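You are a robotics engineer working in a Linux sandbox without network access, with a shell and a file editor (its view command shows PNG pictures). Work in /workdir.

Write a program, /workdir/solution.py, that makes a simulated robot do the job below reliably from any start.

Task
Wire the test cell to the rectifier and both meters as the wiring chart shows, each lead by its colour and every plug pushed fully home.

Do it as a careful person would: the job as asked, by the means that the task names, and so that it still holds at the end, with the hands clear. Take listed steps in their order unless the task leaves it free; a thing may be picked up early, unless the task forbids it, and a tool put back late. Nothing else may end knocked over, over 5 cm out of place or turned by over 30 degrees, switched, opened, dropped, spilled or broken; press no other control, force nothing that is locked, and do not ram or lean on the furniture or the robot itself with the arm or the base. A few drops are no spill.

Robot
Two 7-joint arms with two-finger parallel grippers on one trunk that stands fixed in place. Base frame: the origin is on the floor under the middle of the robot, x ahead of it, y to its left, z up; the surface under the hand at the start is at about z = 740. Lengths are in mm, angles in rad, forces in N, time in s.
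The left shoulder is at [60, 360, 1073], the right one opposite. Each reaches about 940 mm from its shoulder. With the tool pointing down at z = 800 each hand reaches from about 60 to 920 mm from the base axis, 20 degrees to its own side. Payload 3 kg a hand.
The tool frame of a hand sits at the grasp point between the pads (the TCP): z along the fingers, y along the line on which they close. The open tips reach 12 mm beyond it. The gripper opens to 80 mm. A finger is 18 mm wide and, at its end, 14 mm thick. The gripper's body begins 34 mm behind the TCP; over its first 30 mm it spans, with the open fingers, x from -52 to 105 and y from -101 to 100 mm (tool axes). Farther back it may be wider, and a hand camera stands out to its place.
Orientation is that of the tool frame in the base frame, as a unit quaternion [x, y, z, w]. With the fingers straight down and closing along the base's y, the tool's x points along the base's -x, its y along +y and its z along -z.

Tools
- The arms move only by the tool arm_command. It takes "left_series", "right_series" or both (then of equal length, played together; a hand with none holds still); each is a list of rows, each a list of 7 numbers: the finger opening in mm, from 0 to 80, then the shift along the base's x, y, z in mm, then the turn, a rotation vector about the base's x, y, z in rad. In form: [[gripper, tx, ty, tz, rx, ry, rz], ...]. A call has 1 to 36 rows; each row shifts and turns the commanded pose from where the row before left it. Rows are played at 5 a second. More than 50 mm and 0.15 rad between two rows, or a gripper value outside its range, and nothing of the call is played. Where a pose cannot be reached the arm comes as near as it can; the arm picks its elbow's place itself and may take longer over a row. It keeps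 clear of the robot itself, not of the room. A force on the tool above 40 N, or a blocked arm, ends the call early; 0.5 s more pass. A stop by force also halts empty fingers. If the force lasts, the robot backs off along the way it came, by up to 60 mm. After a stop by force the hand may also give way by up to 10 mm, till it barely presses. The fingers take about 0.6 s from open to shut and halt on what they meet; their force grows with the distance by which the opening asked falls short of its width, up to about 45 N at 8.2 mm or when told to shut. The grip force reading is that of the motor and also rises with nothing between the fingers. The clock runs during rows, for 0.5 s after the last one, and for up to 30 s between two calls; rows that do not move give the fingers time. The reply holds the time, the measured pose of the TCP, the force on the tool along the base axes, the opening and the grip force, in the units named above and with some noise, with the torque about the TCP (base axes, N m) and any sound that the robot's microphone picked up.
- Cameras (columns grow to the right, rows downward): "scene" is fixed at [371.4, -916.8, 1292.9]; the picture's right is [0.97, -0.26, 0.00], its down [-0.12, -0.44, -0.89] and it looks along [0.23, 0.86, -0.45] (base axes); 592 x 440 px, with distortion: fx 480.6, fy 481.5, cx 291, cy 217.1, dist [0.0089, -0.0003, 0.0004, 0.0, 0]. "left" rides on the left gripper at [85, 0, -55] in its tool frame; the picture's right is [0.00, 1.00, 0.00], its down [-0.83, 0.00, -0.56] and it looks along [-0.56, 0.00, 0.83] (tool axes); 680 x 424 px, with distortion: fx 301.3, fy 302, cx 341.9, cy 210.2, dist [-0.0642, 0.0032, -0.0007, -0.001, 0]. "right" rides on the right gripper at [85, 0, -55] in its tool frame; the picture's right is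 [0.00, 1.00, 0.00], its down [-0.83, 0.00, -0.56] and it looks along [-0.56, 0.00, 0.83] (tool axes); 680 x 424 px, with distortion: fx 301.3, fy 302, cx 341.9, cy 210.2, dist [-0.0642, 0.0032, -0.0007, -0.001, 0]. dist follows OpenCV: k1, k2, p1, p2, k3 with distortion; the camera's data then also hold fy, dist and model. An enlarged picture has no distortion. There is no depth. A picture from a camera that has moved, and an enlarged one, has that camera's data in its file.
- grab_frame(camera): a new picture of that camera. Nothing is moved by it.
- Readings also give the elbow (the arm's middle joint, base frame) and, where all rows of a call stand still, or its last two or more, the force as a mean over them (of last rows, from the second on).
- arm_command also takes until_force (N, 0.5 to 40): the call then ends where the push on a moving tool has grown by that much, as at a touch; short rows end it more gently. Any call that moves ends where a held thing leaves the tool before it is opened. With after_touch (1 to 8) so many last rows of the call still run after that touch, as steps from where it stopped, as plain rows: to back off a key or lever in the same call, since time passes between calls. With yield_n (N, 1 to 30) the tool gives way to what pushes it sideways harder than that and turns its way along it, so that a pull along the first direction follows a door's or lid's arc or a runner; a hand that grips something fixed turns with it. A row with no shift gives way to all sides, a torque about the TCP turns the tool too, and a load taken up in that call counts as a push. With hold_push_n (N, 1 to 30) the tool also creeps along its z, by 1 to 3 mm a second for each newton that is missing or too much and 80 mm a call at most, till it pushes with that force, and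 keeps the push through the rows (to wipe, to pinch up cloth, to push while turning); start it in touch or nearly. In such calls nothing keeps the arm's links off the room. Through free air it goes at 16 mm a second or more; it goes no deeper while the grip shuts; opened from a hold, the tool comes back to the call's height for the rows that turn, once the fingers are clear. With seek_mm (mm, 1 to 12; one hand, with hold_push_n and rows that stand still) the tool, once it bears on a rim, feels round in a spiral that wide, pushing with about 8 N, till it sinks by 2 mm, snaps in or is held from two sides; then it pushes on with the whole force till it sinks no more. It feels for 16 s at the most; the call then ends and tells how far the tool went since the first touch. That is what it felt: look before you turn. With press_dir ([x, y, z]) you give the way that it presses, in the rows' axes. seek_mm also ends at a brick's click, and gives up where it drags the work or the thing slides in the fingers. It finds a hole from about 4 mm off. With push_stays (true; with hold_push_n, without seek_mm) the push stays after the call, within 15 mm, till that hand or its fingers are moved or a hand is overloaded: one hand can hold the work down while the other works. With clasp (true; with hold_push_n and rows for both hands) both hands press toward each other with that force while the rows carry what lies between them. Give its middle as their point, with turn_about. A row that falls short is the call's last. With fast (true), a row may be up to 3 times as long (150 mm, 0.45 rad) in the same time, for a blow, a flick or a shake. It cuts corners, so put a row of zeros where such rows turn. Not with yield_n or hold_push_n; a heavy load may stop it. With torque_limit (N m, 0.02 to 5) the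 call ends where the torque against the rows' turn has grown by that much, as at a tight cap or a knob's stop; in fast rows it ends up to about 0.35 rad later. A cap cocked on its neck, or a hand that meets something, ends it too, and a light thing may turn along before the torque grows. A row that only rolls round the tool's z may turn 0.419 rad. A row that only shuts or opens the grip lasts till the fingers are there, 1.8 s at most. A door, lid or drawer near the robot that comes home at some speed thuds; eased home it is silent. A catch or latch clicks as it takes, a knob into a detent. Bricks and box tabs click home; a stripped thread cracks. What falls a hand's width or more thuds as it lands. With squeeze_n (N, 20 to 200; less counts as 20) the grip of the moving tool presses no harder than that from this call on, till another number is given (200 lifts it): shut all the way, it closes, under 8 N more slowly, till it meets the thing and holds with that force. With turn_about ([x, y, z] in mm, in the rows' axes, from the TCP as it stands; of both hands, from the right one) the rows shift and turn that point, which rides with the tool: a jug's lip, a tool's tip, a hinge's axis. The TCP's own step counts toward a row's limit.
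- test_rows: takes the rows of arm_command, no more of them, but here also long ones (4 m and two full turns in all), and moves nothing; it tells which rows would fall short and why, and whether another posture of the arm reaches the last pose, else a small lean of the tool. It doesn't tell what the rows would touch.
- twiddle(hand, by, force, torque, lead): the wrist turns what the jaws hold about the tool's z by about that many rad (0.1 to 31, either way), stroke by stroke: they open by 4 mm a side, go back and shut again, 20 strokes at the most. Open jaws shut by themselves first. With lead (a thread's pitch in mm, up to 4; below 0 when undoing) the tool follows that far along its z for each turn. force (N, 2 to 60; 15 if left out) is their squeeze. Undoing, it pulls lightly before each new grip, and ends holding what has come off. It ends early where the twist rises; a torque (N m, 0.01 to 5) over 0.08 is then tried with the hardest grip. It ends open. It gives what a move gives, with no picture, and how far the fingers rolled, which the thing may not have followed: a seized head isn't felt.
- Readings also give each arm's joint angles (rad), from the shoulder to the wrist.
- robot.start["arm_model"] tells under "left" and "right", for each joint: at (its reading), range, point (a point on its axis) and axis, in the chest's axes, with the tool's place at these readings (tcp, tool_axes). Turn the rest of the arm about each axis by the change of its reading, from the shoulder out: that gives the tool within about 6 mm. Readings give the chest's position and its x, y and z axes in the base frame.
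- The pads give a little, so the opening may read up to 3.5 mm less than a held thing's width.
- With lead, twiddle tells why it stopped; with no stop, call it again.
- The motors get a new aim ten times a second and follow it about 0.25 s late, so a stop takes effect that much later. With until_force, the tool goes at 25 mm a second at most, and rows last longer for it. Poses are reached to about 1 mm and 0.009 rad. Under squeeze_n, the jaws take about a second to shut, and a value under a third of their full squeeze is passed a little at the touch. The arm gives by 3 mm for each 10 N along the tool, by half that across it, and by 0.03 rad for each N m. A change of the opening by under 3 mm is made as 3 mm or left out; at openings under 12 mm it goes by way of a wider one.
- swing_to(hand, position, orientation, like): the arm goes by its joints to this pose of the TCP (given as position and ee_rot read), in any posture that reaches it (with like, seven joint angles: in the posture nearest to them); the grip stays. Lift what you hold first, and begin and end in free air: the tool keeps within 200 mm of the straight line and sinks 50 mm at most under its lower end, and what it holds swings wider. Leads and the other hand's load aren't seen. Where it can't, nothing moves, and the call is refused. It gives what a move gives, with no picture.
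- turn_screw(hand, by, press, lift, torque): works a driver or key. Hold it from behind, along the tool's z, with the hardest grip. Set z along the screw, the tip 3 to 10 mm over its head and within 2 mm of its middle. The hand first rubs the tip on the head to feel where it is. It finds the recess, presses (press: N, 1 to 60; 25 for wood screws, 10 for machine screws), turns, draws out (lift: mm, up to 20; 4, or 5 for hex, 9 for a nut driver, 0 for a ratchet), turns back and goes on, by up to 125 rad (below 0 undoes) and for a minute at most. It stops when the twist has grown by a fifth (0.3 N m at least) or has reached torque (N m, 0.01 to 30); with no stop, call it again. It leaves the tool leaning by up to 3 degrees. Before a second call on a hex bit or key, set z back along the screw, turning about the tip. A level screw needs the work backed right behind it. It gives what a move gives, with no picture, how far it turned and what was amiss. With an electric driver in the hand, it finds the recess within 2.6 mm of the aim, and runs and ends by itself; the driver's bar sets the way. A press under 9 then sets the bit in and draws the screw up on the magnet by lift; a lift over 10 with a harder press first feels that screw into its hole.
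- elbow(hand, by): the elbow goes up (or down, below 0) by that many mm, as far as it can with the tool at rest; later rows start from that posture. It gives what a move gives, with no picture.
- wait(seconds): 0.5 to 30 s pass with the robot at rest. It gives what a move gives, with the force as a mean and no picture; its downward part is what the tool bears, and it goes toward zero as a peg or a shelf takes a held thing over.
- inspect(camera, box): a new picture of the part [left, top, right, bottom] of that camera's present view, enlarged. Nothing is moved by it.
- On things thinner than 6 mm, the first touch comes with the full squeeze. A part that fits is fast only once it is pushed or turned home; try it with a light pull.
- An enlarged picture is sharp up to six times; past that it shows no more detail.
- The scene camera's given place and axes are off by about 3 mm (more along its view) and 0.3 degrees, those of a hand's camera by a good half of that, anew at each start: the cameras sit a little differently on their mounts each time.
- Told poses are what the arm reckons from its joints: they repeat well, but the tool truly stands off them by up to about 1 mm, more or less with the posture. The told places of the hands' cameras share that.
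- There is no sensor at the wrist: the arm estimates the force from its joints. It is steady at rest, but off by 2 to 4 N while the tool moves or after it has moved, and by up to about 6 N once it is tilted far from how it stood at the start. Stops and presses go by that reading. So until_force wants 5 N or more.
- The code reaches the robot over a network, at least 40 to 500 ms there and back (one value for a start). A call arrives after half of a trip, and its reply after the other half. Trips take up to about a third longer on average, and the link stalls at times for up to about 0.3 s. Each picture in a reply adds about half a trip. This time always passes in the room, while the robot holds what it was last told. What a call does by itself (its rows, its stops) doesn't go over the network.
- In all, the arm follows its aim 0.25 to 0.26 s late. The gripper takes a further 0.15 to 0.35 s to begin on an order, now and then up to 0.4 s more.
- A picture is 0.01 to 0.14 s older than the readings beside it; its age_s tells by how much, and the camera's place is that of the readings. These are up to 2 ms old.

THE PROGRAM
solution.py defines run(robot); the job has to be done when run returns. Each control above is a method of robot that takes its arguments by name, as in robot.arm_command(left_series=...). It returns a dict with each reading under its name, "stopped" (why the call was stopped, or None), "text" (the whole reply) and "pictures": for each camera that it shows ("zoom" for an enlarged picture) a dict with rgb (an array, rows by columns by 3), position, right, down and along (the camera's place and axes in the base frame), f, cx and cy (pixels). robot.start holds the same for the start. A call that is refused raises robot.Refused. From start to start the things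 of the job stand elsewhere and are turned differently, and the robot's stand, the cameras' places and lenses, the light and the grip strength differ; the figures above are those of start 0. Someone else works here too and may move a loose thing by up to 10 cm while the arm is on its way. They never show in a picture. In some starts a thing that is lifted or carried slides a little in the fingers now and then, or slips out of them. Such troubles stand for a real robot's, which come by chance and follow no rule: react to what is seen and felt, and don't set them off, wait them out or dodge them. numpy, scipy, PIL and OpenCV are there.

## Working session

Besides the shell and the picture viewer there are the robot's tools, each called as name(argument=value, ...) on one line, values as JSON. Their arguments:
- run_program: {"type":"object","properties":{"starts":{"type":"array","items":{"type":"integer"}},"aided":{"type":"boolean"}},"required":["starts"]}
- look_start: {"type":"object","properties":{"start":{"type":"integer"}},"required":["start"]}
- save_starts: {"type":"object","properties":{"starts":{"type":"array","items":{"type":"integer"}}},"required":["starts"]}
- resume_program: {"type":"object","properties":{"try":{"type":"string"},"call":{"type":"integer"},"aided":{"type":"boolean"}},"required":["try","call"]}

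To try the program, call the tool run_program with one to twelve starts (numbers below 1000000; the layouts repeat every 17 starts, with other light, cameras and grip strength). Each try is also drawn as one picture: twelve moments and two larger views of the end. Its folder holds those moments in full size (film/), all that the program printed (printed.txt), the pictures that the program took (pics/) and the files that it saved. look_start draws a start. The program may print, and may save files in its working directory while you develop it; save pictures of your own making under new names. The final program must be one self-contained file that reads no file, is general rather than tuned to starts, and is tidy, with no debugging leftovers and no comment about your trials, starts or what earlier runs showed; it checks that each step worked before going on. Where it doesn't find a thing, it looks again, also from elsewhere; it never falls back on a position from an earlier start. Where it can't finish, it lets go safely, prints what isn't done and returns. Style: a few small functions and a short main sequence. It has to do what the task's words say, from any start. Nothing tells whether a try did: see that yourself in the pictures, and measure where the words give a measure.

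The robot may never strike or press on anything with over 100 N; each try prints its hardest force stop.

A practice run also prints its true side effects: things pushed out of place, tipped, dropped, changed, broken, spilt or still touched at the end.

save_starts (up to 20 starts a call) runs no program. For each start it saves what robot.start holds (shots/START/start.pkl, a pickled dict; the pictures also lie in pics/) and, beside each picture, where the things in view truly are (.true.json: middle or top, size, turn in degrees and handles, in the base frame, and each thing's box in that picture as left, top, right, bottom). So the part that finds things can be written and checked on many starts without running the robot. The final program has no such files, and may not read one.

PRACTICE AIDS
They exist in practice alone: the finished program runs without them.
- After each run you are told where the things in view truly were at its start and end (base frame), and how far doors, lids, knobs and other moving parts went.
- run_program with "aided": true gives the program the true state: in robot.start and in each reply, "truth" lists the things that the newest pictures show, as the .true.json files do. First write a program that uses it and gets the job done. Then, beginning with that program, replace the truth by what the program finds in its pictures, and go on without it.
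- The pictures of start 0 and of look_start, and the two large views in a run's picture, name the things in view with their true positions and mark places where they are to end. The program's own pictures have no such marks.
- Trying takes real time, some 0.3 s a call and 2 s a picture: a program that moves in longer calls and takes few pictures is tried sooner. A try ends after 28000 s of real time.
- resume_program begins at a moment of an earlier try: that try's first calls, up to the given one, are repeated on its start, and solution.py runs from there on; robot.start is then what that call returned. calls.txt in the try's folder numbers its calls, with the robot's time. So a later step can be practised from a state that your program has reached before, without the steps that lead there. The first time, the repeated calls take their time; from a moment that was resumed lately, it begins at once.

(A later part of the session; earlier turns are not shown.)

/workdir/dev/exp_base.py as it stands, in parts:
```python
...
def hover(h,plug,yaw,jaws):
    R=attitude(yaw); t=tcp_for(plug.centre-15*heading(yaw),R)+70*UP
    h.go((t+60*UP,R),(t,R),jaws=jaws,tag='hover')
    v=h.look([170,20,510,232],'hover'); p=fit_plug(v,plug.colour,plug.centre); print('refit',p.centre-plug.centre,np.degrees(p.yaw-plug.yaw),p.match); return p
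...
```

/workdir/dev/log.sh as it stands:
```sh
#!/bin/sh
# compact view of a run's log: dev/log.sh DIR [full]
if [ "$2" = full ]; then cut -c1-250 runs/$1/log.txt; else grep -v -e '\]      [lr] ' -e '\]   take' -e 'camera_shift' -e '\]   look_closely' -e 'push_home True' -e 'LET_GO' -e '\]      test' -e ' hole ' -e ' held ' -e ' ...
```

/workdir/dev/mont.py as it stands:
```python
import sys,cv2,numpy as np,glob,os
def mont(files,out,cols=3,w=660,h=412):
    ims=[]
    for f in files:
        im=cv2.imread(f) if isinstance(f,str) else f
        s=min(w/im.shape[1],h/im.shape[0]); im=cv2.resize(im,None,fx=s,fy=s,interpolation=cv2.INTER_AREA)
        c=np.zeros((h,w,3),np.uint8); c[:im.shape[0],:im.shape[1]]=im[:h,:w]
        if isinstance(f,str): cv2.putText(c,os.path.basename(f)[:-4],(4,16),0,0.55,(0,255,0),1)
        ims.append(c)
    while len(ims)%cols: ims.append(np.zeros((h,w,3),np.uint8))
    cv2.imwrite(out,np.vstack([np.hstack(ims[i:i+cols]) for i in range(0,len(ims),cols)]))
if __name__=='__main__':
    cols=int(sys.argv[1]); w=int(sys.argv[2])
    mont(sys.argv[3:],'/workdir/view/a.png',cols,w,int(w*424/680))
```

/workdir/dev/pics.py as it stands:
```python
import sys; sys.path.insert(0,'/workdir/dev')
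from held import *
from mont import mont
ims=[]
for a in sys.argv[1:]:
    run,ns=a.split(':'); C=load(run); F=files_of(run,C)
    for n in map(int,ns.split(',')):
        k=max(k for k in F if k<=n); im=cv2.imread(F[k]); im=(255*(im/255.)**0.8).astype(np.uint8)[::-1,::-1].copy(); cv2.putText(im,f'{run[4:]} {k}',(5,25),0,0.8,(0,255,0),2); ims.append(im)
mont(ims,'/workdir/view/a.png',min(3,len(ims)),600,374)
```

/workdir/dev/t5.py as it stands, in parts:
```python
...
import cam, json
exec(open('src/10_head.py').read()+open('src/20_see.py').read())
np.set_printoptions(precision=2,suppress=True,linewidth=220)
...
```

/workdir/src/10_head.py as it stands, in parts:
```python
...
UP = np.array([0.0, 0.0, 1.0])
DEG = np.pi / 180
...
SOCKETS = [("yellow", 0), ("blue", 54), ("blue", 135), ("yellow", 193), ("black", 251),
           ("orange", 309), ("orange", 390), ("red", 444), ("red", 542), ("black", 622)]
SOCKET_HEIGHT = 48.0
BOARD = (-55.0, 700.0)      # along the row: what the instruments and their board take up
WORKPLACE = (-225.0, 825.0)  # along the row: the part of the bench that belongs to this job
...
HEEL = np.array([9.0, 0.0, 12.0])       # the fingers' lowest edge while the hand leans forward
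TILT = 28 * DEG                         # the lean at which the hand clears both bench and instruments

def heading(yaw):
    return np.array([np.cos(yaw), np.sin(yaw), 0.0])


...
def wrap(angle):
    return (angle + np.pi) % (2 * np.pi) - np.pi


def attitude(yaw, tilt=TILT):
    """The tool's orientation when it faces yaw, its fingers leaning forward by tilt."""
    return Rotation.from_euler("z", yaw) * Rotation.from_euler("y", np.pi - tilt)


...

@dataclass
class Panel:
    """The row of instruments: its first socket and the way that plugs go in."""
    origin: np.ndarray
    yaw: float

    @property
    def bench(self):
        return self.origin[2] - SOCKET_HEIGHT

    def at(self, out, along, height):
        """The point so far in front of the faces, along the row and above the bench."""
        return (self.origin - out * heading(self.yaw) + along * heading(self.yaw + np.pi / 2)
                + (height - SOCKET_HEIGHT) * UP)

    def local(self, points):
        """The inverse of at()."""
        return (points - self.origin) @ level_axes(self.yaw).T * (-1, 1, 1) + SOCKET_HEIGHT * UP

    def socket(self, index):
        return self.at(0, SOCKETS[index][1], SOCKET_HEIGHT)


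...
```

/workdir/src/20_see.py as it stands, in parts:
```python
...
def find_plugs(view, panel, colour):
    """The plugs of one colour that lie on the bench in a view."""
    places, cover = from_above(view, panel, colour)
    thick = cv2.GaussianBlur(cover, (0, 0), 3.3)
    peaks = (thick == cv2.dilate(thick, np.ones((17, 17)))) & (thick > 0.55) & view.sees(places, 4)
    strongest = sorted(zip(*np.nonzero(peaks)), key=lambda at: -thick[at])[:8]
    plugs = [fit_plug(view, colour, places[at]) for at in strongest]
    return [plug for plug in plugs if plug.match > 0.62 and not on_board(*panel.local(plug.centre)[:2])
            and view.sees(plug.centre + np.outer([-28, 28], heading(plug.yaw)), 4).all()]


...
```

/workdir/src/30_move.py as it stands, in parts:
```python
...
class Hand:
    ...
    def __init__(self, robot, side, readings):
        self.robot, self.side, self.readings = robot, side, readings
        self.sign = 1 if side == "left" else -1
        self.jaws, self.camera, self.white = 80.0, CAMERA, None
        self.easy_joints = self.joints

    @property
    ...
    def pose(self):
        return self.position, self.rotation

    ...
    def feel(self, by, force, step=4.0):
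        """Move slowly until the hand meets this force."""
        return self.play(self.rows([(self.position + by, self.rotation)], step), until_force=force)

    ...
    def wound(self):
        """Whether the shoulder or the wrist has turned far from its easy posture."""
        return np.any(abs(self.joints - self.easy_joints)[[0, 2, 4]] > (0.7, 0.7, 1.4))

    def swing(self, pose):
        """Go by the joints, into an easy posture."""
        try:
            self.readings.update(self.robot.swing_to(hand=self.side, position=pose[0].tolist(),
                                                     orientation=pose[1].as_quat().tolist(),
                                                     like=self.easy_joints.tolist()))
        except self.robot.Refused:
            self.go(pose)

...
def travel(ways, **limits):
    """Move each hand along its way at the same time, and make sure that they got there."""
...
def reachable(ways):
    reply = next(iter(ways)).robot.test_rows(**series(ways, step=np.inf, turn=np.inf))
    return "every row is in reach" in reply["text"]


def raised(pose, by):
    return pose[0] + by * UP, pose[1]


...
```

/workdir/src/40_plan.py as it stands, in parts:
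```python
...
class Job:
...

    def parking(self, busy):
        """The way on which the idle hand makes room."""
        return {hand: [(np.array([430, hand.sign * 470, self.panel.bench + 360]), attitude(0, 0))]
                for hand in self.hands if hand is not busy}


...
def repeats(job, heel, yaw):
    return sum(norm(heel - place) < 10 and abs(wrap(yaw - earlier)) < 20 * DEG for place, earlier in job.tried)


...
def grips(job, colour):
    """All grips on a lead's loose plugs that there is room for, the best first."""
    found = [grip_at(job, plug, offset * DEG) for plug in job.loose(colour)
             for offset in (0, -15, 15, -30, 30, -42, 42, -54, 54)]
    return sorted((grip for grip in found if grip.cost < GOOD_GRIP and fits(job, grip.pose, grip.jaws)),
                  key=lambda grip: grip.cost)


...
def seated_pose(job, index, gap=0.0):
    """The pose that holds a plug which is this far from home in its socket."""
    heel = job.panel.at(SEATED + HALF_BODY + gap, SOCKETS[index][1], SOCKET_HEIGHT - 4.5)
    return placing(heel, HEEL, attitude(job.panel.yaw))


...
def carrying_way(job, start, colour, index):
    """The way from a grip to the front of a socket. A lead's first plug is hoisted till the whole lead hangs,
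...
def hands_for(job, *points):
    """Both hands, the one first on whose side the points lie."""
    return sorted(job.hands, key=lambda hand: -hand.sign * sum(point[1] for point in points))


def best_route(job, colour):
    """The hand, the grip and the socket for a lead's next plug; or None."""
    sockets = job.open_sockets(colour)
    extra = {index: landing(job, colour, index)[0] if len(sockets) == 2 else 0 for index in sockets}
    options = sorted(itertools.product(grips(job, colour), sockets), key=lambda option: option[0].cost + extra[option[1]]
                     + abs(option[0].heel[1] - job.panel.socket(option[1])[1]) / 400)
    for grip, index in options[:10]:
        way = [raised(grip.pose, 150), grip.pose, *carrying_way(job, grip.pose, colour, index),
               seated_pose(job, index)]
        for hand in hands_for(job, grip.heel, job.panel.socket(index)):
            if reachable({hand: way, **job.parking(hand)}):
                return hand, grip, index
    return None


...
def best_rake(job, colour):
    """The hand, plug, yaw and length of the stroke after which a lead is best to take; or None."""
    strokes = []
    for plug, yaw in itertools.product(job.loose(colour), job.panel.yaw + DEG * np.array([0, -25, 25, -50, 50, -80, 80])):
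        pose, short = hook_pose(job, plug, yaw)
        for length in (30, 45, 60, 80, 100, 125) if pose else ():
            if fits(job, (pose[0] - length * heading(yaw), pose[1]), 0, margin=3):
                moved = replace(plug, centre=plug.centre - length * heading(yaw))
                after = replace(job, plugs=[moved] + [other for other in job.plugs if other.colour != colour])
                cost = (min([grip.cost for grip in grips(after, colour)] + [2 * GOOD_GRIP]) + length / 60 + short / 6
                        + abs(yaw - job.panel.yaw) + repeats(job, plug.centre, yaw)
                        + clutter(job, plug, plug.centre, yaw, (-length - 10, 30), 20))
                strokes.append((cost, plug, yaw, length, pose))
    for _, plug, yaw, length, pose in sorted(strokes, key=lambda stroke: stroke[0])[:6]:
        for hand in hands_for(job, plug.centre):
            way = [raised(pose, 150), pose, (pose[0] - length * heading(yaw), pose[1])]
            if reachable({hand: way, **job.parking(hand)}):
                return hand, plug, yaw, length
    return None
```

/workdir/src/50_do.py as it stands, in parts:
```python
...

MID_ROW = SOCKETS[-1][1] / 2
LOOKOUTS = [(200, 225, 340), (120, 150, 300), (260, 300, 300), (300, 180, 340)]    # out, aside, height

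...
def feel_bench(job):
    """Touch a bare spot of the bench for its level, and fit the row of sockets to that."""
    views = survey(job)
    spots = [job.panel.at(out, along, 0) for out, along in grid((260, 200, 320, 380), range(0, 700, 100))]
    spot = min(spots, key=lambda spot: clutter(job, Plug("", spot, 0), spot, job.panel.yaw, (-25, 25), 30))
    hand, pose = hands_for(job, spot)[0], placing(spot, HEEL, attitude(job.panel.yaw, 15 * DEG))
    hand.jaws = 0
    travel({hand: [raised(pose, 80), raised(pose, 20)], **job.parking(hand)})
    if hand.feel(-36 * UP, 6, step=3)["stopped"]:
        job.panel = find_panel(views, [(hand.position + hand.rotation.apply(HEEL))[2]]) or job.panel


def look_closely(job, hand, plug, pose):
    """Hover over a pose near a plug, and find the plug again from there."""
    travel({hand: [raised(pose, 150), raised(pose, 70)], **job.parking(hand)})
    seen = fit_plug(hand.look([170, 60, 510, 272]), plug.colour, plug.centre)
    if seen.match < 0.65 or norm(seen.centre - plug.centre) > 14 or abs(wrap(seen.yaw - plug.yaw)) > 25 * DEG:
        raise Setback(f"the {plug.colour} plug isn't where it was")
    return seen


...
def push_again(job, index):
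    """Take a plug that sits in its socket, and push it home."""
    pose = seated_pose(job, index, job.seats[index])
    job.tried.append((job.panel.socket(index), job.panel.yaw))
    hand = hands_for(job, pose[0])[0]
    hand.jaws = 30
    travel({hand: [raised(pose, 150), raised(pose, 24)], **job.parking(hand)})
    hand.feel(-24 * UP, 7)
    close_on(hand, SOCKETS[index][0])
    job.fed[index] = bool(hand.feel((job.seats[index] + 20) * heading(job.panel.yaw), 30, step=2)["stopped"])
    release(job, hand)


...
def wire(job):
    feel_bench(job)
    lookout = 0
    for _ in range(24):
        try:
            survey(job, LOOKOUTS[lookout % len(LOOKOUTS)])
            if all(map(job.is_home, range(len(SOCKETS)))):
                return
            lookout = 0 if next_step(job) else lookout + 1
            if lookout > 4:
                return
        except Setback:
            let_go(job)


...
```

View /workdir/view/a.png

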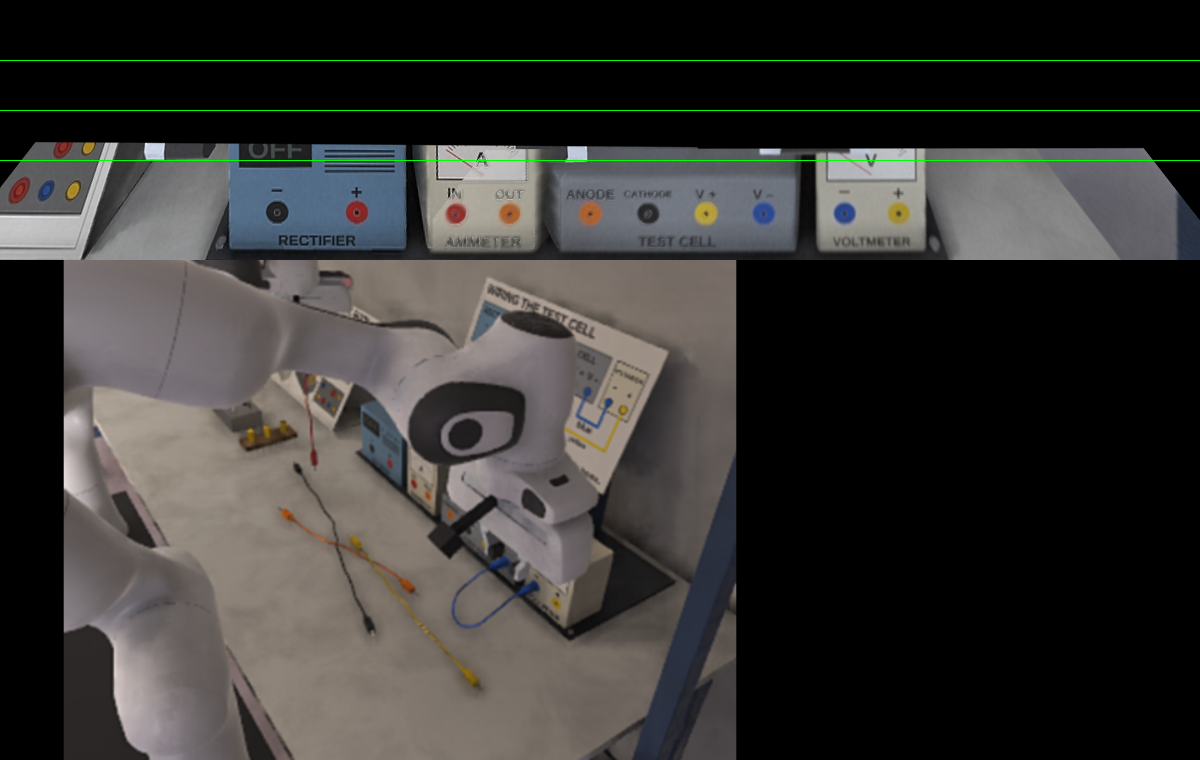

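```bash
cd /workdir && python3 - <<'EOF'
def sub(path, old, new, count=1):
    s=open(path).read(); assert old in s, (path, old[:60]); open(path,'w').write(s.replace(old,new,count))
sub('src/20_see.py','plug.match > 0.62','plug.match > 0.66')
sub('src/50_do.py','seen.match < 0.65','seen.match < 0.58')
sub('src/50_do.py','''MID_ROW = SOCKETS[-1][1] / 2
''','')
sub('src/10_head.py','''SOCKET_HEIGHT = 48.0
''','''SOCKET_HEIGHT, MID_ROW = 48.0, 311.0
''')
sub('src/10_head.py','''TILT = 28''','''EASY_JOINTS = [0.1, 0.3, 0.1, 2.1, 0.0, 1.0, 0.2]   # the elbow up and a little ahead of the shoulder
TILT = 28''')
sub('src/30_move.py','''        self.easy_joints = self.joints
''','')
sub('src/30_move.py','''    @property
    def joints(self):
        return np.array(self.readings[self.side + "_joint angles"], float)

''','')
sub('src/30_move.py','''        return np.any(abs(self.joints - self.easy_joints)[[0, 2, 4]] > (0.7, 0.7, 1.4))
''','''        joints = self.readings[self.side + "_joint angles"]
        return abs(joints[0]) > (0.7 if joints[1] < 0 else 2.0) or abs(joints[4]) > 1.4
''')
sub('src/30_move.py','''orientation=pose[1].as_quat().tolist(),
                                                     like=self.easy_joints.tolist()))''','''orientation=pose[1].as_quat().tolist(), like=EASY_JOINTS))''')
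sub('src/40_plan.py','''    def parking(self, busy):''','''    def ready(self, hand):
        """Where a hand sets out from: reaching forward, so that its shoulder doesn't wind up afterwards."""
        return self.panel.at(max(40, self.panel.origin[0] - 650), MID_ROW + hand.sign * 230, 240), attitude(self.panel.yaw, 0)

    def parking(self, busy):''')
sub('src/40_plan.py','''    return sum(norm(heel - place) < 10 and abs(wrap(yaw - earlier)) < 20 * DEG for place, earlier in job.tried)
''','''    """How often this was tried already; attempts from another side count less."""
    return sum(1 if abs(wrap(yaw - earlier)) < 20 * DEG else 0.4 for place, earlier in job.tried if norm(heel - place) < 10)
''')
sub('src/40_plan.py','''def best_route(job''','''def hand_for(job, way):
    """A hand that reaches all along this way; or None."""
    for hand in hands_for(job, way[0][0], way[-1][0]):
        if reachable({hand: [job.ready(hand), raised(way[0], 150), *way], **job.parking(hand)}):
            return hand
    return None


def best_route(job''')
sub('src/40_plan.py','''        way = [raised(grip.pose, 150), grip.pose, *carrying_way(job, grip.pose, colour, index),
               seated_pose(job, index)]
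        for hand in hands_for(job, grip.heel, job.panel.socket(index)):
            if reachable({hand: way, **job.parking(hand)}):
                return hand, grip, index
''','''        hand = hand_for(job, [grip.pose, *carrying_way(job, grip.pose, colour, index), seated_pose(job, index)])
        if hand:
            return hand, grip, index
''')
sub('src/40_plan.py','''        for hand in hands_for(job, plug.centre):
            way = [raised(pose, 150), pose, (pose[0] - length * heading(yaw), pose[1])]
            if reachable({hand: way, **job.parking(hand)}):
                return hand, plug, yaw, length
''','''        hand = hand_for(job, [pose, (pose[0] - length * heading(yaw), pose[1])])
        if hand:
            return hand, plug, yaw, length
''')
sub('src/40_plan.py','''    strokes = []
''','''    strokes, out_of_reach = [], [grip.plug for grip in grips(job, colour)]
''')
sub('src/40_plan.py','''+ repeats(job, plug.centre, yaw)
''','''+ repeats(job, plug.centre, yaw) + 3 * (plug in out_of_reach)
''')
sub('src/10_head.py','''@dataclass
class Plug''','''@dataclass(eq=False)
class Plug''')
sub('src/50_do.py','''def look_closely(job''','''def hover(job, hand, pose, height):
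    """Bring a hand over a pose, and the other hand out of its way."""
    hand.swing(job.ready(hand))
    travel({hand: [raised(pose, 150), raised(pose, height)], **job.parking(hand)})


def look_closely(job''')
sub('src/50_do.py','''    travel({hand: [raised(pose, 150), raised(pose, 70)], **job.parking(hand)})
''','''    hover(job, hand, pose, 70)
''')
sub('src/50_do.py','''    travel({hand: [raised(pose, 150), raised(pose, 24)], **job.parking(hand)})
''','''    hover(job, hand, pose, 24)
''')
sub('src/50_do.py','''    travel({hand: [raised(pose, 80), raised(pose, 20)], **job.parking(hand)})
    if hand.feel(-36 * UP, 6, step=3)''','''    hover(job, hand, pose, 20)
    if hand.feel(-36 * UP, 6, step=2)''')
sub('src/50_do.py','range(24)','range(40)')
EOF
sh dev/build.sh; python3 dev/t6.py | cut -c1-150
```

```text
1017 solution.py
0 1.2s red:2.8 ora:2.1 blu:5.0 bla:3.0 yel:1.6 | [L red(73,329,-97°,1.00) grip(-43°,j58,h4.5,c2.8) 7]
1 1.2s blu:0.7 yel:0.5 ora:0.7 red:6.0 bla:0.6 | [R blu(101,261,89°,1.00) grip(74°,j32,h2.0,c0.7) 2]
2 1.2s blu:0.9 red:2.4 ora:2.3 yel:0.8 bla:0.5 | [R blu(120,84,-104°,1.00) grip(-89°,j32,h2.0,c0.9) 2]
3 1.2s red:2.4 blu:0.7 ora:1.0 yel:1.1 bla:1.8 | [L red(74,633,96°,1.00) grip(42°,j58,h2.0,c2.4) 7]
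4 1.2s blu:1.5 yel:2.4 ora:0.6 red:3.3 bla:0.6 | [R blu(100,133,-99°,1.00) grip(-69°,j42,h4.5,c1.5) 2]
5 1.2s ora:0.9 red:6.0 bla:3.2 blu:2.6 yel:0.6 | [L ora(142,564,103°,1.00) grip(88°,j32,h2.0,c0.9) 6]
6 1.2s blu:0.7 yel:1.6 ora:0.8 red:3.3 bla:1.8 | [R blu(101,-64,-90°,1.00) grip(-75°,j32,h2.0,c0.7) 2]
7 0.8s blu:2.4 yel:1.9 ora:0.5 red:2.6 bla:0.5 | [R blu(72,39,-97°,1.00) grip(-43°,j58,h2.0,c2.4) 1]
8 0.8s blu:0.9 yel:2.4 ora:2.4 red:5.9 bla:3.7 | [R blu(109,-15,-103°,1.00) grip(-88°,j32,h2.0,c0.9) 2]
9 1.3s blu:1.5 ora:0.6 red:6.0 yel:1.8 bla:1.6 | [R blu(98,403,98°,1.00) grip(68°,j42,h4.5,c1.5) 2]
10 1.2s blu:0.7 yel:3.5 ora:0.6 red:6.2 bla:0.6 | [R blu(123,4,-91°,1.00) grip(-76°,j32,h2.0,c0.7) 2]
11 1.2s blu:0.9 yel:2.1 red:1.0 ora:1.8 bla:0.7 | [R blu(87,10,-86°,1.00) grip(-56°,j42,h2.0,c0.9) 2]
12 1.2s blu:1.3 yel:0.6 ora:0.6 red:6.1 bla:0.6 | [R blu(110,372,102°,1.00) grip(87°,j32,h4.5,c1.3) 2]
13 1.4s red:1.5 blu:0.9 yel:0.6 ora:1.7 bla:0.6 | [L red(88,639,94°,1.00) grip(52°,j50,h2.0,c1.5) 7]
14 1.4s blu:0.6 ora:1.0 yel:2.1 red:5.9 bla:0.6 | [R blu(106,-21,-87°,1.00) grip(-72°,j32,h2.0,c0.6) 1]
15 1.4s blu:0.6 red:1.6 yel:0.7 ora:0.4 bla:0.5 | [R blu(134,137,-93°,1.00) grip(-78°,j32,h2.0,c0.7) 2]
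16 1.2s blu:0.9 yel:1.9 red:0.8 ora:0.6 bla:0.7 | [R blu(131,106,-102°,1.00) grip(-87°,j32,h2.0,c0.9) 1]
```

run_program(starts=[2,3,6,7,8,9,10,12,14,16], aided=true)

```text
start 2: the program ran to its end; ended at 460 s after 247 calls; force stops 0; side effects: none; picture: runs/010_start2/film.png
truly, at the start (base frame, mm): black lead middle [493.0, 51.0, 743.0]; black plug middle [541.0, 324.0, 746.0], turned 83.0 degrees; black plug middle [446.0, -222.0, 746.0], turned 91.0 degrees; yellow lead middle [512.0, -77.0, 743.0]; yellow plug middle [533.0, 129.0, 746.0], turned 84.0 degrees; yellow plug middle [490.0, -283.0, 746.0], turned 151.0 degrees; orange lead middle [597.0, 37.0, 743.0]; orange plug middle [621.0, 213.0, 746.0], turned 13.0 degrees; orange plug middle [574.0, -138.0, 746.0], turned 151.0 degrees; blue lead middle [659.0, -96.0, 743.0]; blue plug middle [699.0, 66.0, 746.0], turned 157.0 degrees; blue plug middle [619.0, -258.0, 746.0], turned 135.0 degrees; red lead middle [673.0, 130.0, 743.0]; red plug middle [689.0, 296.0, 746.0], turned -85.0 degrees; red plug middle [658.0, -37.0, 746.0], turned -166.0 degrees
truly, at the end (base frame, mm): black lead middle [623.0, 100.0, 759.0]; black plug middle [729.0, 285.0, 788.0], turned 18.0 degrees; black plug middle [730.0, -86.0, 788.0], turned -98.0 degrees; yellow lead middle [630.0, -239.0, 763.0]; yellow plug middle [730.0, -144.0, 788.0], turned 43.0 degrees; yellow plug middle [730.0, -337.0, 788.0], turned 91.0 degrees; orange lead middle [637.0, 12.0, 764.0]; orange plug middle [730.0, 53.0, 788.0], turned 68.0 degrees; orange plug middle [730.0, -28.0, 788.0], turned 167.0 degrees; blue lead middle [641.0, -244.0, 767.0]; blue plug middle [730.0, -283.0, 788.0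], turned -90.0 degrees; blue plug middle [730.0, -202.0, 788.0], turned 94.0 degrees; red lead middle [642.0, 154.0, 766.0]; red plug middle [730.0, 205.0, 788.0], turned -60.0 degrees; red plug middle [730.0, 107.0, 788.0], turned -170.0 degrees
All ten plugs are home.

start 3: the program ran to its end; ended at 533 s after 262 calls; force stops 0; side effects: none; picture: runs/010_start3/film.png
truly, at the start (base frame, mm): black lead middle [607.0, 175.0, 743.0]; black plug middle [635.0, 451.0, 746.0], turned 86.0 degrees; black plug middle [586.0, -101.0, 746.0], turned 94.0 degrees; yellow lead middle [561.0, -64.0, 743.0]; yellow plug middle [512.0, 137.0, 746.0], turned 118.0 degrees; yellow plug middle [615.0, -264.0, 746.0], turned 166.0 degrees; orange lead middle [529.0, 71.0, 745.0]; orange plug middle [590.0, 237.0, 746.0], turned 15.0 degrees; orange plug middle [486.0, -99.0, 746.0], turned 149.0 degrees; blue lead middle [664.0, -169.0, 743.0]; blue plug middle [660.0, -2.0, 746.0], turned 172.0 degrees; blue plug middle [668.0, -336.0, 746.0], turned 150.0 degrees; red lead middle [734.0, 183.0, 743.0]; red plug middle [716.0, 349.0, 746.0], turned -73.0 degrees; red plug middle [753.0, 17.0, 746.0], turned -154.0 degrees; masking cap middle [586.0, 580.0, 768.0], turned -90.0 degrees
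truly, at the end (base frame, mm): black lead middle [672.0, 151.0, 759.0]; black plug middle [779.0, 335.0, 788.0], turned -21.0 degrees; black plug middle [780.0, -36.0, 788.0], turned 30.0 degrees; yellow lead middle [680.0, -190.0, 762.0]; yellow plug middle [780.0, -94.0, 788.0], turned 116.0 degrees; yellow plug middle [780.0, -287.0, 788.0], turned 163.0 degrees; orange lead middle [687.0, 62.0, 764.0]; orange plug middle [779.0, 103.0, 788.0], turned 72.0 degrees; orange plug middle [780.0, 22.0, 788.0], turned -168.0 degrees; blue lead middle [691.0, -195.0, 766.0]; blue plug middle [780.0, -152.0, 788.0], turned -66.0 degrees; blue plug middle [780.0, -233.0, 788.0], turned -128.0 degrees; red lead middle [692.0, 204.0, 768.0]; red plug middle [779.0, 157.0, 788.0], turned 25.0 degrees; red plug middle [780.0, 255.0, 788.0], turned -99.0 degrees
All ten plugs are home.

start 6: the program ran to its end; ended at 486 s after 250 calls; force stops 0; side effects: none; picture: runs/010_start6/film.png
truly, at the start (base frame, mm): black lead middle [515.0, 92.0, 743.0]; black plug middle [564.0, 365.0, 746.0], turned 82.0 degrees; black plug middle [465.0, -180.0, 746.0], turned 93.0 degrees; yellow lead middle [556.0, -116.0, 743.0]; yellow plug middle [579.0, 90.0, 746.0], turned 84.0 degrees; yellow plug middle [532.0, -322.0, 746.0], turned 151.0 degrees; orange lead middle [543.0, 55.0, 743.0]; orange plug middle [557.0, 232.0, 746.0], turned 16.0 degrees; orange plug middle [529.0, -121.0, 746.0], turned 154.0 degrees; blue lead middle [589.0, -239.0, 743.0]; blue plug middle [590.0, -72.0, 746.0], turned 171.0 degrees; blue plug middle [589.0, -406.0, 746.0], turned 148.0 degrees; red lead middle [620.0, 92.0, 743.0]; red plug middle [614.0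, 259.0, 746.0], turned -78.0 degrees; red plug middle [626.0, -74.0, 746.0], turned -159.0 degrees
truly, at the end (base frame, mm): black lead middle [573.0, 100.0, 759.0]; black plug middle [680.0, 285.0, 788.0], turned -42.0 degrees; black plug middle [680.0, -86.0, 788.0], turned -174.0 degrees; yellow lead middle [580.0, -240.0, 763.0]; yellow plug middle [680.0, -144.0, 788.0], turned -60.0 degrees; yellow plug middle [680.0, -337.0, 788.0], turned 100.0 degrees; orange lead middle [587.0, 12.0, 765.0]; orange plug middle [680.0, 53.0, 788.0], turned 22.0 degrees; orange plug middle [680.0, -28.0, 788.0], turned -131.0 degrees; blue lead middle [591.0, -245.0, 767.0]; blue plug middle [680.0, -283.0, 788.0], turned 25.0 degrees; blue plug middle [680.0, -202.0, 788.0], turned -132.0 degrees; red lead middle [592.0, 154.0, 767.0]; red plug middle [680.0, 107.0, 788.0], turned -35.0 degrees; red plug middle [680.0, 205.0, 788.0], turned -118.0 degrees
All ten plugs are home.

start 7: the program ran to its end; ended at 474 s after 251 calls; force stops 0; side effects: none; picture: runs/010_start7/film.png
truly, at the start (base frame, mm): black lead middle [543.0, 131.0, 743.0]; black plug middle [604.0, 401.0, 746.0], turned 80.0 degrees; black plug middle [483.0, -140.0, 746.0], turned 88.0 degrees; yellow lead middle [662.0, 75.0, 743.0]; yellow plug middle [614.0, 276.0, 746.0], turned -133.0 degrees; yellow plug middle [706.0, -127.0, 746.0], turned -122.0 degrees; orange lead middle [644.0, 216.0, 744.0]; orange plug middle [669.0, 391.0, 746.0], turned 120.0 degrees; orange plug middle [618.0, 41.0, 746.0], turned -70.0 degrees; blue lead middle [738.0, -37.0, 743.0]; blue plug middle [758.0, 129.0, 746.0], turned 164.0 degrees; blue plug middle [718.0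, -203.0, 746.0], turned 141.0 degrees; red lead middle [711.0, 275.0, 743.0]; red plug middle [709.0, 442.0, 746.0], turned -79.0 degrees; red plug middle [712.0, 108.0, 746.0], turned -160.0 degrees
truly, at the end (base frame, mm): black lead middle [673.0, 200.0, 760.0]; black plug middle [780.0, 385.0, 788.0], turned 50.0 degrees; black plug middle [780.0, 14.0, 788.0], turned -67.0 degrees; yellow lead middle [680.0, -140.0, 763.0]; yellow plug middle [780.0, -44.0, 788.0], turned -46.0 degrees; yellow plug middle [780.0, -237.0, 788.0], turned -82.0 degrees; orange lead middle [686.0, 111.0, 765.0]; orange plug middle [780.0, 72.0, 788.0], turned 76.0 degrees; orange plug middle [780.0, 153.0, 788.0], turned -100.0 degrees; blue lead middle [691.0, -143.0, 766.0]; blue plug middle [780.0, -102.0, 788.0], turned 43.0 degrees; blue plug middle [780.0, -183.0, 788.0], turned -102.0 degrees; red lead middle [692.0, 254.0, 766.0]; red plug middle [780.0, 305.0, 788.0], turned 76.0 degrees; red plug middle [780.0, 207.0, 788.0], turned -106.0 degrees
All ten plugs are home.

start 8: the program ran to its end; ended at 484 s after 260 calls; force stops 0; side effects: none; picture: runs/010_start8/film.png
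truly, at the start (base frame, mm): black lead middle [559.0, 110.0, 743.0]; black plug middle [538.0, 386.0, 746.0], turned 94.0 degrees; black plug middle [591.0, -165.0, 746.0], turned 104.0 degrees; yellow lead middle [561.0, -54.0, 743.0]; yellow plug middle [547.0, 153.0, 746.0], turned 86.0 degrees; yellow plug middle [577.0, -260.0, 746.0], turned 114.0 degrees; orange lead middle [645.0, -37.0, 743.0]; orange plug middle [645.0, 140.0, 746.0], turned 70.0 degrees; orange plug middle [647.0, -214.0, 746.0], turned 114.0 degrees; blue lead middle [667.0, -194.0, 743.0]; blue plug middle [704.0, -31.0, 746.0], turned 157.0 degrees; blue plug middle [630.0, -357.0, 746.0], turned 131.0 degrees; red lead middle [675.0, 104.0, 743.0]; red plug middle [695.0, 270.0, 746.0], turned 89.0 degrees; red plug middle [655.0, -62.0, 746.0], turned 102.0 degrees
truly, at the end (base frame, mm): black lead middle [623.0, 100.0, 759.0]; black plug middle [730.0, 285.0, 788.0], turned -55.0 degrees; black plug middle [730.0, -86.0, 788.0], turned -102.0 degrees; yellow lead middle [630.0, -241.0, 763.0]; yellow plug middle [730.0, -144.0, 788.0], turned 67.0 degrees; yellow plug middle [730.0, -337.0, 788.0], turned 96.0 degrees; orange lead middle [637.0, 11.0, 764.0]; orange plug middle [730.0, 53.0, 788.0], turned 65.0 degrees; orange plug middle [730.0, -28.0, 788.0], turned 114.0 degrees; blue lead middle [642.0, -244.0, 766.0]; blue plug middle [730.0, -283.0, 788.0], turned 41.0 degrees; blue plug middle [730.0, -202.0, 788.0], turned -112.0 degrees; red lead middle [642.0, 154.0, 766.0]; red plug middle [730.0, 205.0, 788.0], turned -71.0 degrees; red plug middle [730.0, 107.0, 788.0], turned 7.0 degrees
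All ten plugs are home.

start 9: the program ran to its end; ended at 504 s after 260 calls; force stops 0; side effects: none; picture: runs/010_start9/film.png
truly, at the start (base frame, mm): black lead middle [514.0, 87.0, 743.0]; black plug middle [576.0, 357.0, 746.0], turned 84.0 degrees; black plug middle [449.0, -182.0, 746.0], turned 78.0 degrees; yellow lead middle [467.0, -173.0, 743.0]; yellow plug middle [511.0, 29.0, 746.0], turned 60.0 degrees; yellow plug middle [414.0, -373.0, 746.0], turned 85.0 degrees; orange lead middle [551.0, -6.0, 743.0]; orange plug middle [571.0, 170.0, 746.0], turned 14.0 degrees; orange plug middle [531.0, -182.0, 746.0], turned 152.0 degrees; blue lead middle [615.0, -96.0, 743.0]; blue plug middle [591.0, 69.0, 746.0], turned 179.0 degrees; blue plug middle [639.0, -262.0, 746.0], turned 157.0 degrees; red lead middle [638.0, 184.0, 743.0]; red plug middle [645.0, 351.0, 746.0], turned -82.0 degrees; red plug middle [632.0, 17.0, 746.0], turned -163.0 degrees
truly, at the end (base frame, mm): black lead middle [573.0, 100.0, 762.0]; black plug middle [680.0, 285.0, 788.0], turned -34.0 degrees; black plug middle [680.0, -86.0, 788.0], turned -134.0 degrees; yellow lead middle [580.0, -240.0, 763.0]; yellow plug middle [680.0, -337.0, 788.0], turned -90.0 degrees; yellow plug middle [680.0, -144.0, 788.0], turned 124.0 degrees; orange lead middle [587.0, 11.0, 765.0]; orange plug middle [680.0, 53.0, 788.0], turned 90.0 degrees; orange plug middle [680.0, -28.0, 788.0], turned -96.0 degrees; blue lead middle [591.0, -245.0, 766.0]; blue plug middle [680.0, -202.0, 788.0], turned 68.0 degrees; blue plug middle [680.0, -283.0, 788.0], turned 124.0 degrees; red lead middle [592.0, 153.0, 766.0]; red plug middle [680.0,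 205.0, 788.0], turned -9.0 degrees; red plug middle [680.0, 107.0, 788.0], turned 117.0 degrees
All ten plugs are home.

start 10: the program ran to its end; ended at 582 s after 276 calls; force stops 1, the hardest at 40 N; side effects: none; picture: runs/010_start10/film.png
truly, at the start (base frame, mm): black lead middle [430.0, -13.0, 743.0]; black plug middle [452.0, 263.0, 746.0], turned 88.0 degrees; black plug middle [408.0, -289.0, 746.0], turned 96.0 degrees; yellow lead middle [658.0, 4.0, 743.0]; yellow plug middle [660.0, 210.0, 746.0], turned 82.0 degrees; yellow plug middle [682.0, -201.0, 746.0], turned 103.0 degrees; orange lead middle [609.0, 136.0, 743.0]; orange plug middle [629.0, 312.0, 746.0], turned -12.0 degrees; orange plug middle [592.0, -40.0, 746.0], turned 169.0 degrees; blue lead middle [620.0, -121.0, 743.0]; blue plug middle [622.0, 46.0, 746.0], turned 170.0 degrees; blue plug middle [617.0, -288.0, 746.0], turned 149.0 degrees; red lead middle [694.0, 175.0, 743.0]; red plug middle [683.0, 342.0, 746.0], turned -76.0 degrees; red plug middle [706.0, 8.0, 746.0], turned -157.0 degrees
truly, at the end (base frame, mm): black lead middle [641.0, 171.0, 768.0]; black plug middle [730.0, 335.0, 788.0], turned -62.0 degrees; black plug middle [730.0, -36.0, 788.0], turned -118.0 degrees; yellow lead middle [630.0, -190.0, 763.0]; yellow plug middle [730.0, -94.0, 788.0], turned 74.0 degrees; yellow plug middle [730.0, -287.0, 788.0], turned 128.0 degrees; orange lead middle [638.0, 62.0, 764.0]; orange plug middle [730.0, 103.0, 788.0], turned 61.0 degrees; orange plug middle [730.0, 22.0, 788.0], turned 140.0 degrees; blue lead middle [642.0, -194.0, 767.0]; blue plug middle [730.0, -233.0, 788.0], turned 53.0 degrees; blue plug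 middle [730.0, -152.0, 788.0], turned 163.0 degrees; red lead middle [657.0, 221.0, 770.0]; red plug middle [730.0, 255.0, 788.0], turned -74.0 degrees; red plug middle [730.0, 157.0, 788.0], turned -124.0 degrees
All ten plugs are home.

start 12: the program ran to its end; ended at 486 s after 261 calls; force stops 0; side effects: none; picture: runs/010_start12/film.png
truly, at the start (base frame, mm): black lead middle [485.0, -62.0, 743.0]; black plug middle [503.0, 214.0, 746.0], turned 89.0 degrees; black plug middle [467.0, -339.0, 746.0], turned 97.0 degrees; yellow lead middle [540.0, -71.0, 743.0]; yellow plug middle [566.0, 134.0, 746.0], turned 83.0 degrees; yellow plug middle [514.0, -276.0, 746.0], turned 150.0 degrees; orange lead middle [602.0, 61.0, 743.0]; orange plug middle [612.0, 238.0, 746.0], turned 18.0 degrees; orange plug middle [593.0, -116.0, 746.0], turned 155.0 degrees; blue lead middle [662.0, -126.0, 743.0]; blue plug middle [629.0, 38.0, 746.0], turned -177.0 degrees; blue plug middle [696.0, -289.0, 746.0], turned 160.0 degrees; red lead middle [692.0, 170.0, 743.0]; red plug middle [708.0, 336.0, 746.0], turned -85.0 degrees; red plug middle [675.0, 4.0, 746.0], turned -166.0 degrees
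truly, at the end (base frame, mm): black lead middle [623.0, 100.0, 760.0]; black plug middle [730.0, 285.0, 788.0], turned 29.0 degrees; black plug middle [730.0, -86.0, 788.0], turned -12.0 degrees; yellow lead middle [630.0, -240.0, 763.0]; yellow plug middle [730.0, -144.0, 788.0], turned -78.0 degrees; yellow plug middle [730.0, -337.0, 788.0], turned 128.0 degrees; orange lead middle [636.0, 13.0, 765.0]; orange plug middle [730.0, -28.0, 788.0], turned -85.0 degrees; orange plug middle [730.0, 53.0, 788.0], turned 101.0 degrees; blue lead middle [641.0, -245.0, 766.0]; blue plug middle [730.0, -202.0, 788.0], turned -101.0 degrees; blue plug middle [730.0, -283.0, 788.0], turned 83.0 degrees; red lead middle [642.0, 155.0, 768.0]; red plug middle [730.0, 107.0, 788.0], turned -44.0 degrees; red plug middle [730.0, 205.0, 788.0], turned 137.0 degrees
All ten plugs are home.

start 14: the program ran to its end; ended at 832 s after 475 calls; force stops 0; side effects: none; picture: runs/010_start14/film.png
truly, at the start (base frame, mm): black lead middle [537.0, -12.0, 743.0]; black plug middle [513.0, 264.0, 746.0], turned 98.0 degrees; black plug middle [560.0, -288.0, 746.0], turned 106.0 degrees; yellow lead middle [604.0, 23.0, 743.0]; yellow plug middle [597.0, 230.0, 746.0], turned 92.0 degrees; yellow plug middle [612.0, -184.0, 746.0], turned 159.0 degrees; orange lead middle [699.0, 69.0, 743.0]; orange plug middle [690.0, 246.0, 746.0], turned 24.0 degrees; orange plug middle [707.0, -108.0, 746.0], turned 161.0 degrees; blue lead middle [674.0, -146.0, 743.0]; blue plug middle [664.0, 20.0, 746.0], turned 174.0 degrees; blue plug middle [684.0, -313.0, 746.0], turned 152.0 degrees; red lead middle [743.0, 157.0, 743.0]; red plug middle [742.0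, 324.0, 746.0], turned -79.0 degrees; red plug middle [745.0, -10.0, 746.0], turned -160.0 degrees; masking cap middle [586.0, 580.0, 768.0], turned -90.0 degrees
truly, at the end (base frame, mm): black lead middle [673.0, 151.0, 759.0]; black plug middle [780.0, 335.0, 788.0], turned -38.0 degrees; black plug middle [780.0, -36.0, 788.0], turned 21.0 degrees; yellow lead middle [593.0, -42.0, 753.0]; yellow plug middle [780.0, -94.0, 788.0], turned -76.0 degrees; yellow plug middle [403.0, 25.0, 746.0], turned -110.0 degrees; orange lead middle [687.0, 61.0, 764.0]; orange plug middle [780.0, 103.0, 788.0], turned 33.0 degrees; orange plug middle [780.0, 22.0, 788.0], turned -164.0 degrees; blue lead middle [691.0, -194.0, 766.0]; blue plug middle [780.0, -152.0, 788.0], turned -9.0 degrees; blue plug middle [780.0, -233.0, 788.0], turned -179.0 degrees; red lead middle [690.0, 205.0, 770.0]; red plug middle [778.0, 157.0, 788.0], turned 54.0 degrees; red plug middle [780.0, 255.0, 788.0], turned 177.0 degrees
Not plugged in: yellow

start 16: the program ran to its end; ended at 603 s after 317 calls; force stops 0; side effects: none; picture: runs/010_start16/film.png
truly, at the start (base frame, mm): black lead middle [505.0, -28.0, 743.0]; black plug middle [508.0, 249.0, 746.0], turned 92.0 degrees; black plug middle [501.0, -305.0, 746.0], turned 100.0 degrees; yellow lead middle [599.0, 14.0, 743.0]; yellow plug middle [642.0, 216.0, 749.0], turned 166.0 degrees; yellow plug middle [557.0, -189.0, 746.0], turned -6.0 degrees; orange lead middle [552.0, 169.0, 743.0]; orange plug middle [534.0, 345.0, 746.0], turned 26.0 degrees; orange plug middle [570.0, -7.0, 746.0], turned 164.0 degrees; blue lead middle [636.0, -22.0, 743.0]; blue plug middle [680.0,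 139.0, 746.0], turned 93.0 degrees; blue plug middle [608.0, -186.0, 746.0], turned 93.0 degrees; red lead middle [629.0, 175.0, 744.0]; red plug middle [653.0, 340.0, 746.0], turned -69.0 degrees; red plug middle [610.0, 9.0, 746.0], turned -110.0 degrees; masking cap middle [580.0, 580.0, 768.0], turned -90.0 degrees
truly, at the end (base frame, mm): black lead middle [623.0, 140.0, 761.0]; black plug middle [730.0, 335.0, 788.0], turned -101.0 degrees; black plug middle [730.0, -36.0, 788.0], turned -96.0 degrees; yellow lead middle [630.0, -189.0, 762.0]; yellow plug middle [730.0, -94.0, 788.0], turned -75.0 degrees; yellow plug middle [730.0, -287.0, 788.0], turned 154.0 degrees; orange lead middle [636.0, 65.0, 766.0]; orange plug middle [730.0, 22.0, 788.0], turned -95.0 degrees; orange plug middle [730.0, 103.0, 788.0], turned 121.0 degrees; blue lead middle [641.0, -195.0, 766.0]; blue plug middle [730.0, -152.0, 788.0], turned 101.0 degrees; blue plug middle [730.0, -233.0, 788.0], turned 103.0 degrees; red lead middle [643.0, 204.0, 765.0]; red plug middle [730.0, 255.0, 788.0], turned 11.0 degrees; red plug middle [730.0, 157.0, 788.0], turned 82.0 degrees
All ten plugs are home.
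```

```bash
cd /workdir; cat > dev/sum.sh <<'EOF'
#!/bin/sh
for d in runs/$1*; do echo "== ${d#runs/} $(grep -c PLUG_IN $d/log.txt) plug_in, $(grep -c RAKE $d/log.txt) rake, $(grep -c seek_mm $d/log.txt) seek"; grep -e SETBACK -e REFUSED -e PUSH_AG -e UNPLUG -e 'push_home .False' -e 'passed its limit' -e Traceback $d/log.txt | cut -c1-130 | head -${2:-6}; done
EOF
sh dev/sum.sh 010; sh dev/log.sh 010_start14 | grep -v wiring_order | sed -n '/yel.*grip/,$p' | head -48 | cut -c1-170
```

```text
== 010_start10 10 plug_in, 2 rake, 0 seek
[142   294]      l [ 22.1 444.8  57.2] F [-6.7, -0.2, -0.9] o 11.9 {'until_force': 34} heard: snap stopped in row 10 (left hand): 
== 010_start12 10 plug_in, 1 rake, 0 seek
== 010_start14 10 plug_in, 7 rake, 0 seek
[141   273]   SETBACK in plug_in the grip on the yellow plug is not good
[339   632] PUSH_AGAIN 1
[359   662] PUSH_AGAIN 1
[379   691] PUSH_AGAIN 6
[399   722] PUSH_AGAIN 6
[419   751] PUSH_AGAIN 5
== 010_start16 10 plug_in, 2 rake, 1 seek
== 010_start2 10 plug_in, 0 rake, 0 seek
== 010_start3 11 plug_in, 0 rake, 1 seek
[ 23    32]   SETBACK in plug_in the grip on the red plug is not good
== 010_start6 10 plug_in, 0 rake, 0 seek
== 010_start7 10 plug_in, 0 rake, 0 seek
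== 010_start8 10 plug_in, 1 rake, 0 seek
== 010_start9 10 plug_in, 1 rake, 0 seek
[111   205] PLUG_IN R yel(193,517,92) grip(77,j32,h2.0,c0.7) 3
[134   263] survey red(50,606,90) red(48,281,-88) yel(211,-31,-66) bla(275,548,93)
[135   263] PLUG_IN R yel(211,-31,-66) grip(-51,j32,h4.5,c0.5) 0
[141   273]   SETBACK in plug_in the grip on the yellow plug is not good
[147   280] survey red(49,607,90) red(48,280,-88) yel(211,-33,-65) bla(237,4,-62) bla(275,542,93)
[148   280] RAKE R yel(211,-33,-65) -0.00 45
[160   300] survey red(49,607,91) red(48,281,-89) yel(254,-39,-91) bla(262,-4,-88) bla(274,542,92)
[161   300] RAKE R yel(254,-39,-91) -0.00 45
[173   321] survey red(49,606,90) red(48,281,-89) yel(282,-37,-104) bla(284,-4,-102) bla(274,542,93)
[174   321] RAKE R yel(282,-37,-104) -0.00 45
[186   343] survey red(49,606,90) red(48,281,-88) yel(328,-24,-129) bla(318,7,-120) bla(274,543,93)
[187   343] RAKE R yel(328,-24,-129) -0.00 45
[199   366] survey red(49,607,90) red(48,280,-89) bla(275,543,93)
[200   366] RAKE L red(49,607,90) -0.00 60
[212   385] survey red(113,597,113) red(48,282,-89) bla(274,543,93)
[213   385] PLUG_IN L red(113,597,113) grip(83,j42,h2.0,c1.4) 7
[237   440] survey red(264,547,99) bla(275,543,96)
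[238   440] RAKE L red(264,547,99) -0.00 60
[250   462] survey red(315,535,151) bla(330,509,135)
[251   462] RAKE L red(315,535,151) -0.88 30
[263   484] survey red(294,570,134) bla(330,509,136)
[264   484] PLUG_IN L red(294,570,134) grip(119,j32,h2.0,c1.5) 8
[285   524] survey bla(331,510,136)
[286   524] PLUG_IN L bla(331,510,136) grip(121,j32,h2.0,c1.5) 9
[309   589] survey bla(206,272,-52)
[310   589] PLUG_IN R bla(206,272,-52) grip(-52,j22,h4.5,c0.6) 4
[331   623] survey
[335   627] survey
[339   632] survey
[339   632] PUSH_AGAIN 1
[351   652] survey
[355   656] survey
[359   662] survey
[359   662] PUSH_AGAIN 1
[371   681] survey
[375   685] survey
[379   691] survey
[379   691] PUSH_AGAIN 6
[391   712] survey
[395   716] survey
[399   722] survey
[399   722] PUSH_AGAIN 6
[411   742] survey
[415   746] survey
[419   751] survey
[419   751] PUSH_AGAIN 5
[431   769] survey
[435   773] survey
```

```bash
cd /workdir && sed -n '/^\[13[4-9]/,/^\[147/p' runs/010_start14/log.txt | cut -c1-200; grep -A0 survey runs/010_start14/log.txt | tail -22 | head -8 | cut -c1-120; sed -n '/^\[13[6-9]/,/^\[143/p' runs/010_start10/log.txt | cut -c1-170; sed -n '/^\[ 1[7-9]/,/^\[ 24/p' runs/010_start3/log.txt | cut -c1-170; python3 dev/pics.py 010_start14:134,138,147,199,339 010_start3:20
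```

```text
[134   263] survey red(50,606,90°,0.84) red(48,281,-88°,0.83) yel(211,-31,-66°,0.90) bla(275,548,93°,0.81) home 1:0 2:-1 3:0 5:1 6:-1
[134   263]   wiring_order [yellow red black]
[135   263] PLUG_IN R yel(211,-31,-66°,0.90) grip(-51°,j32,h4.5,c0.5) 0
[138   268]   look_closely yel(211,-29,-72°,0.87)
[140   271]      r [217.1 -22.1  18.9] F [2.8, 0.6, 1.7] o 32.9 {'until_force': 7}
[141   273]      r [217. -22.  19.] F [2.8, 0.5, 1.8] o 15.5 
[141   273]   SETBACK in plug_in the grip on the yellow plug is not good
[141   273] LET_GO
[142   274]      r [217. -22.  19.] F [2.9, 0.6, 1.7] o 35.3 
[147   280] survey red(49,607,90°,0.85) red(48,280,-88°,0.83) yel(211,-33,-65°,0.89) bla(237,4,-62°,0.83) bla(275,542,93°,0.81) home 1:0 2:-1 3:0 5:1 6:-1
--
[411   742] survey home 1:0 2:0 3:0 4:2 5:1 6:-1 7:-1 8:0 9:0
--
[415   746] survey home 1:-1 2:-1 3:0 4:0 5:0 6:-1 7:-1 8:-1 9:0
--
[419   751] survey home 1:10 3:7 5:7 6:6 7:5
--
[431   769] survey home 1:0 2:-1 3:0 4:1 5:1 6:-1 7:-1 8:0 9:0
[137   283]   hole [-0.   0.9 -1.2]
[137   283]   held [-2.   0.  -0.3] pitch 0
[140   289]      l [ 27.4 444.8  56.7] F [-1.4, -2.3, 0.6] o 11.9 {'until_force': 12} stopped in row 11 (left hand): the force on the tool changed by as much as was asked
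[141   291]      l [ 26.2 444.8  56.9] F [-4.1, -1.8, -0.4] o 11.9 {'until_force': 24} stopped in row 6 (left hand): the force on the tool changed by as much as was asked
[142   294]      l [ 22.1 444.8  57.2] F [-6.7, -0.2, -0.9] o 11.9 {'until_force': 34} heard: snap stopped in row 10 (left hand): the force on the tool passed its limit a
[142   294]   push_home [True 18.72]
[143   296]      l [ 22.1 445.   57.2] F [-3.8, -1.5, -2.6] o 30.0 
[ 17    19] PLUG_IN L red(75,630,96°,0.85) grip(42°,j58,h2.0,c2.4) 7
[ 20    26]   look_closely red(74,631,97°,0.94)
[ 22    30]      l [ 78.2 627.6  16.7] F [1.4, -2.2, 0.8] o 58.0 {'until_force': 7}
[ 23    32]      l [ 78.1 627.5  16.9] F [1.6, -2.2, 1.0] o 29.2 
[ 23    32]   SETBACK in plug_in the grip on the red plug is not good
[ 23    32] LET_GO
[ 24    33]      l [ 78.1 627.5  16.9] F [1.6, -2.0, 0.9] o 49.1 
```

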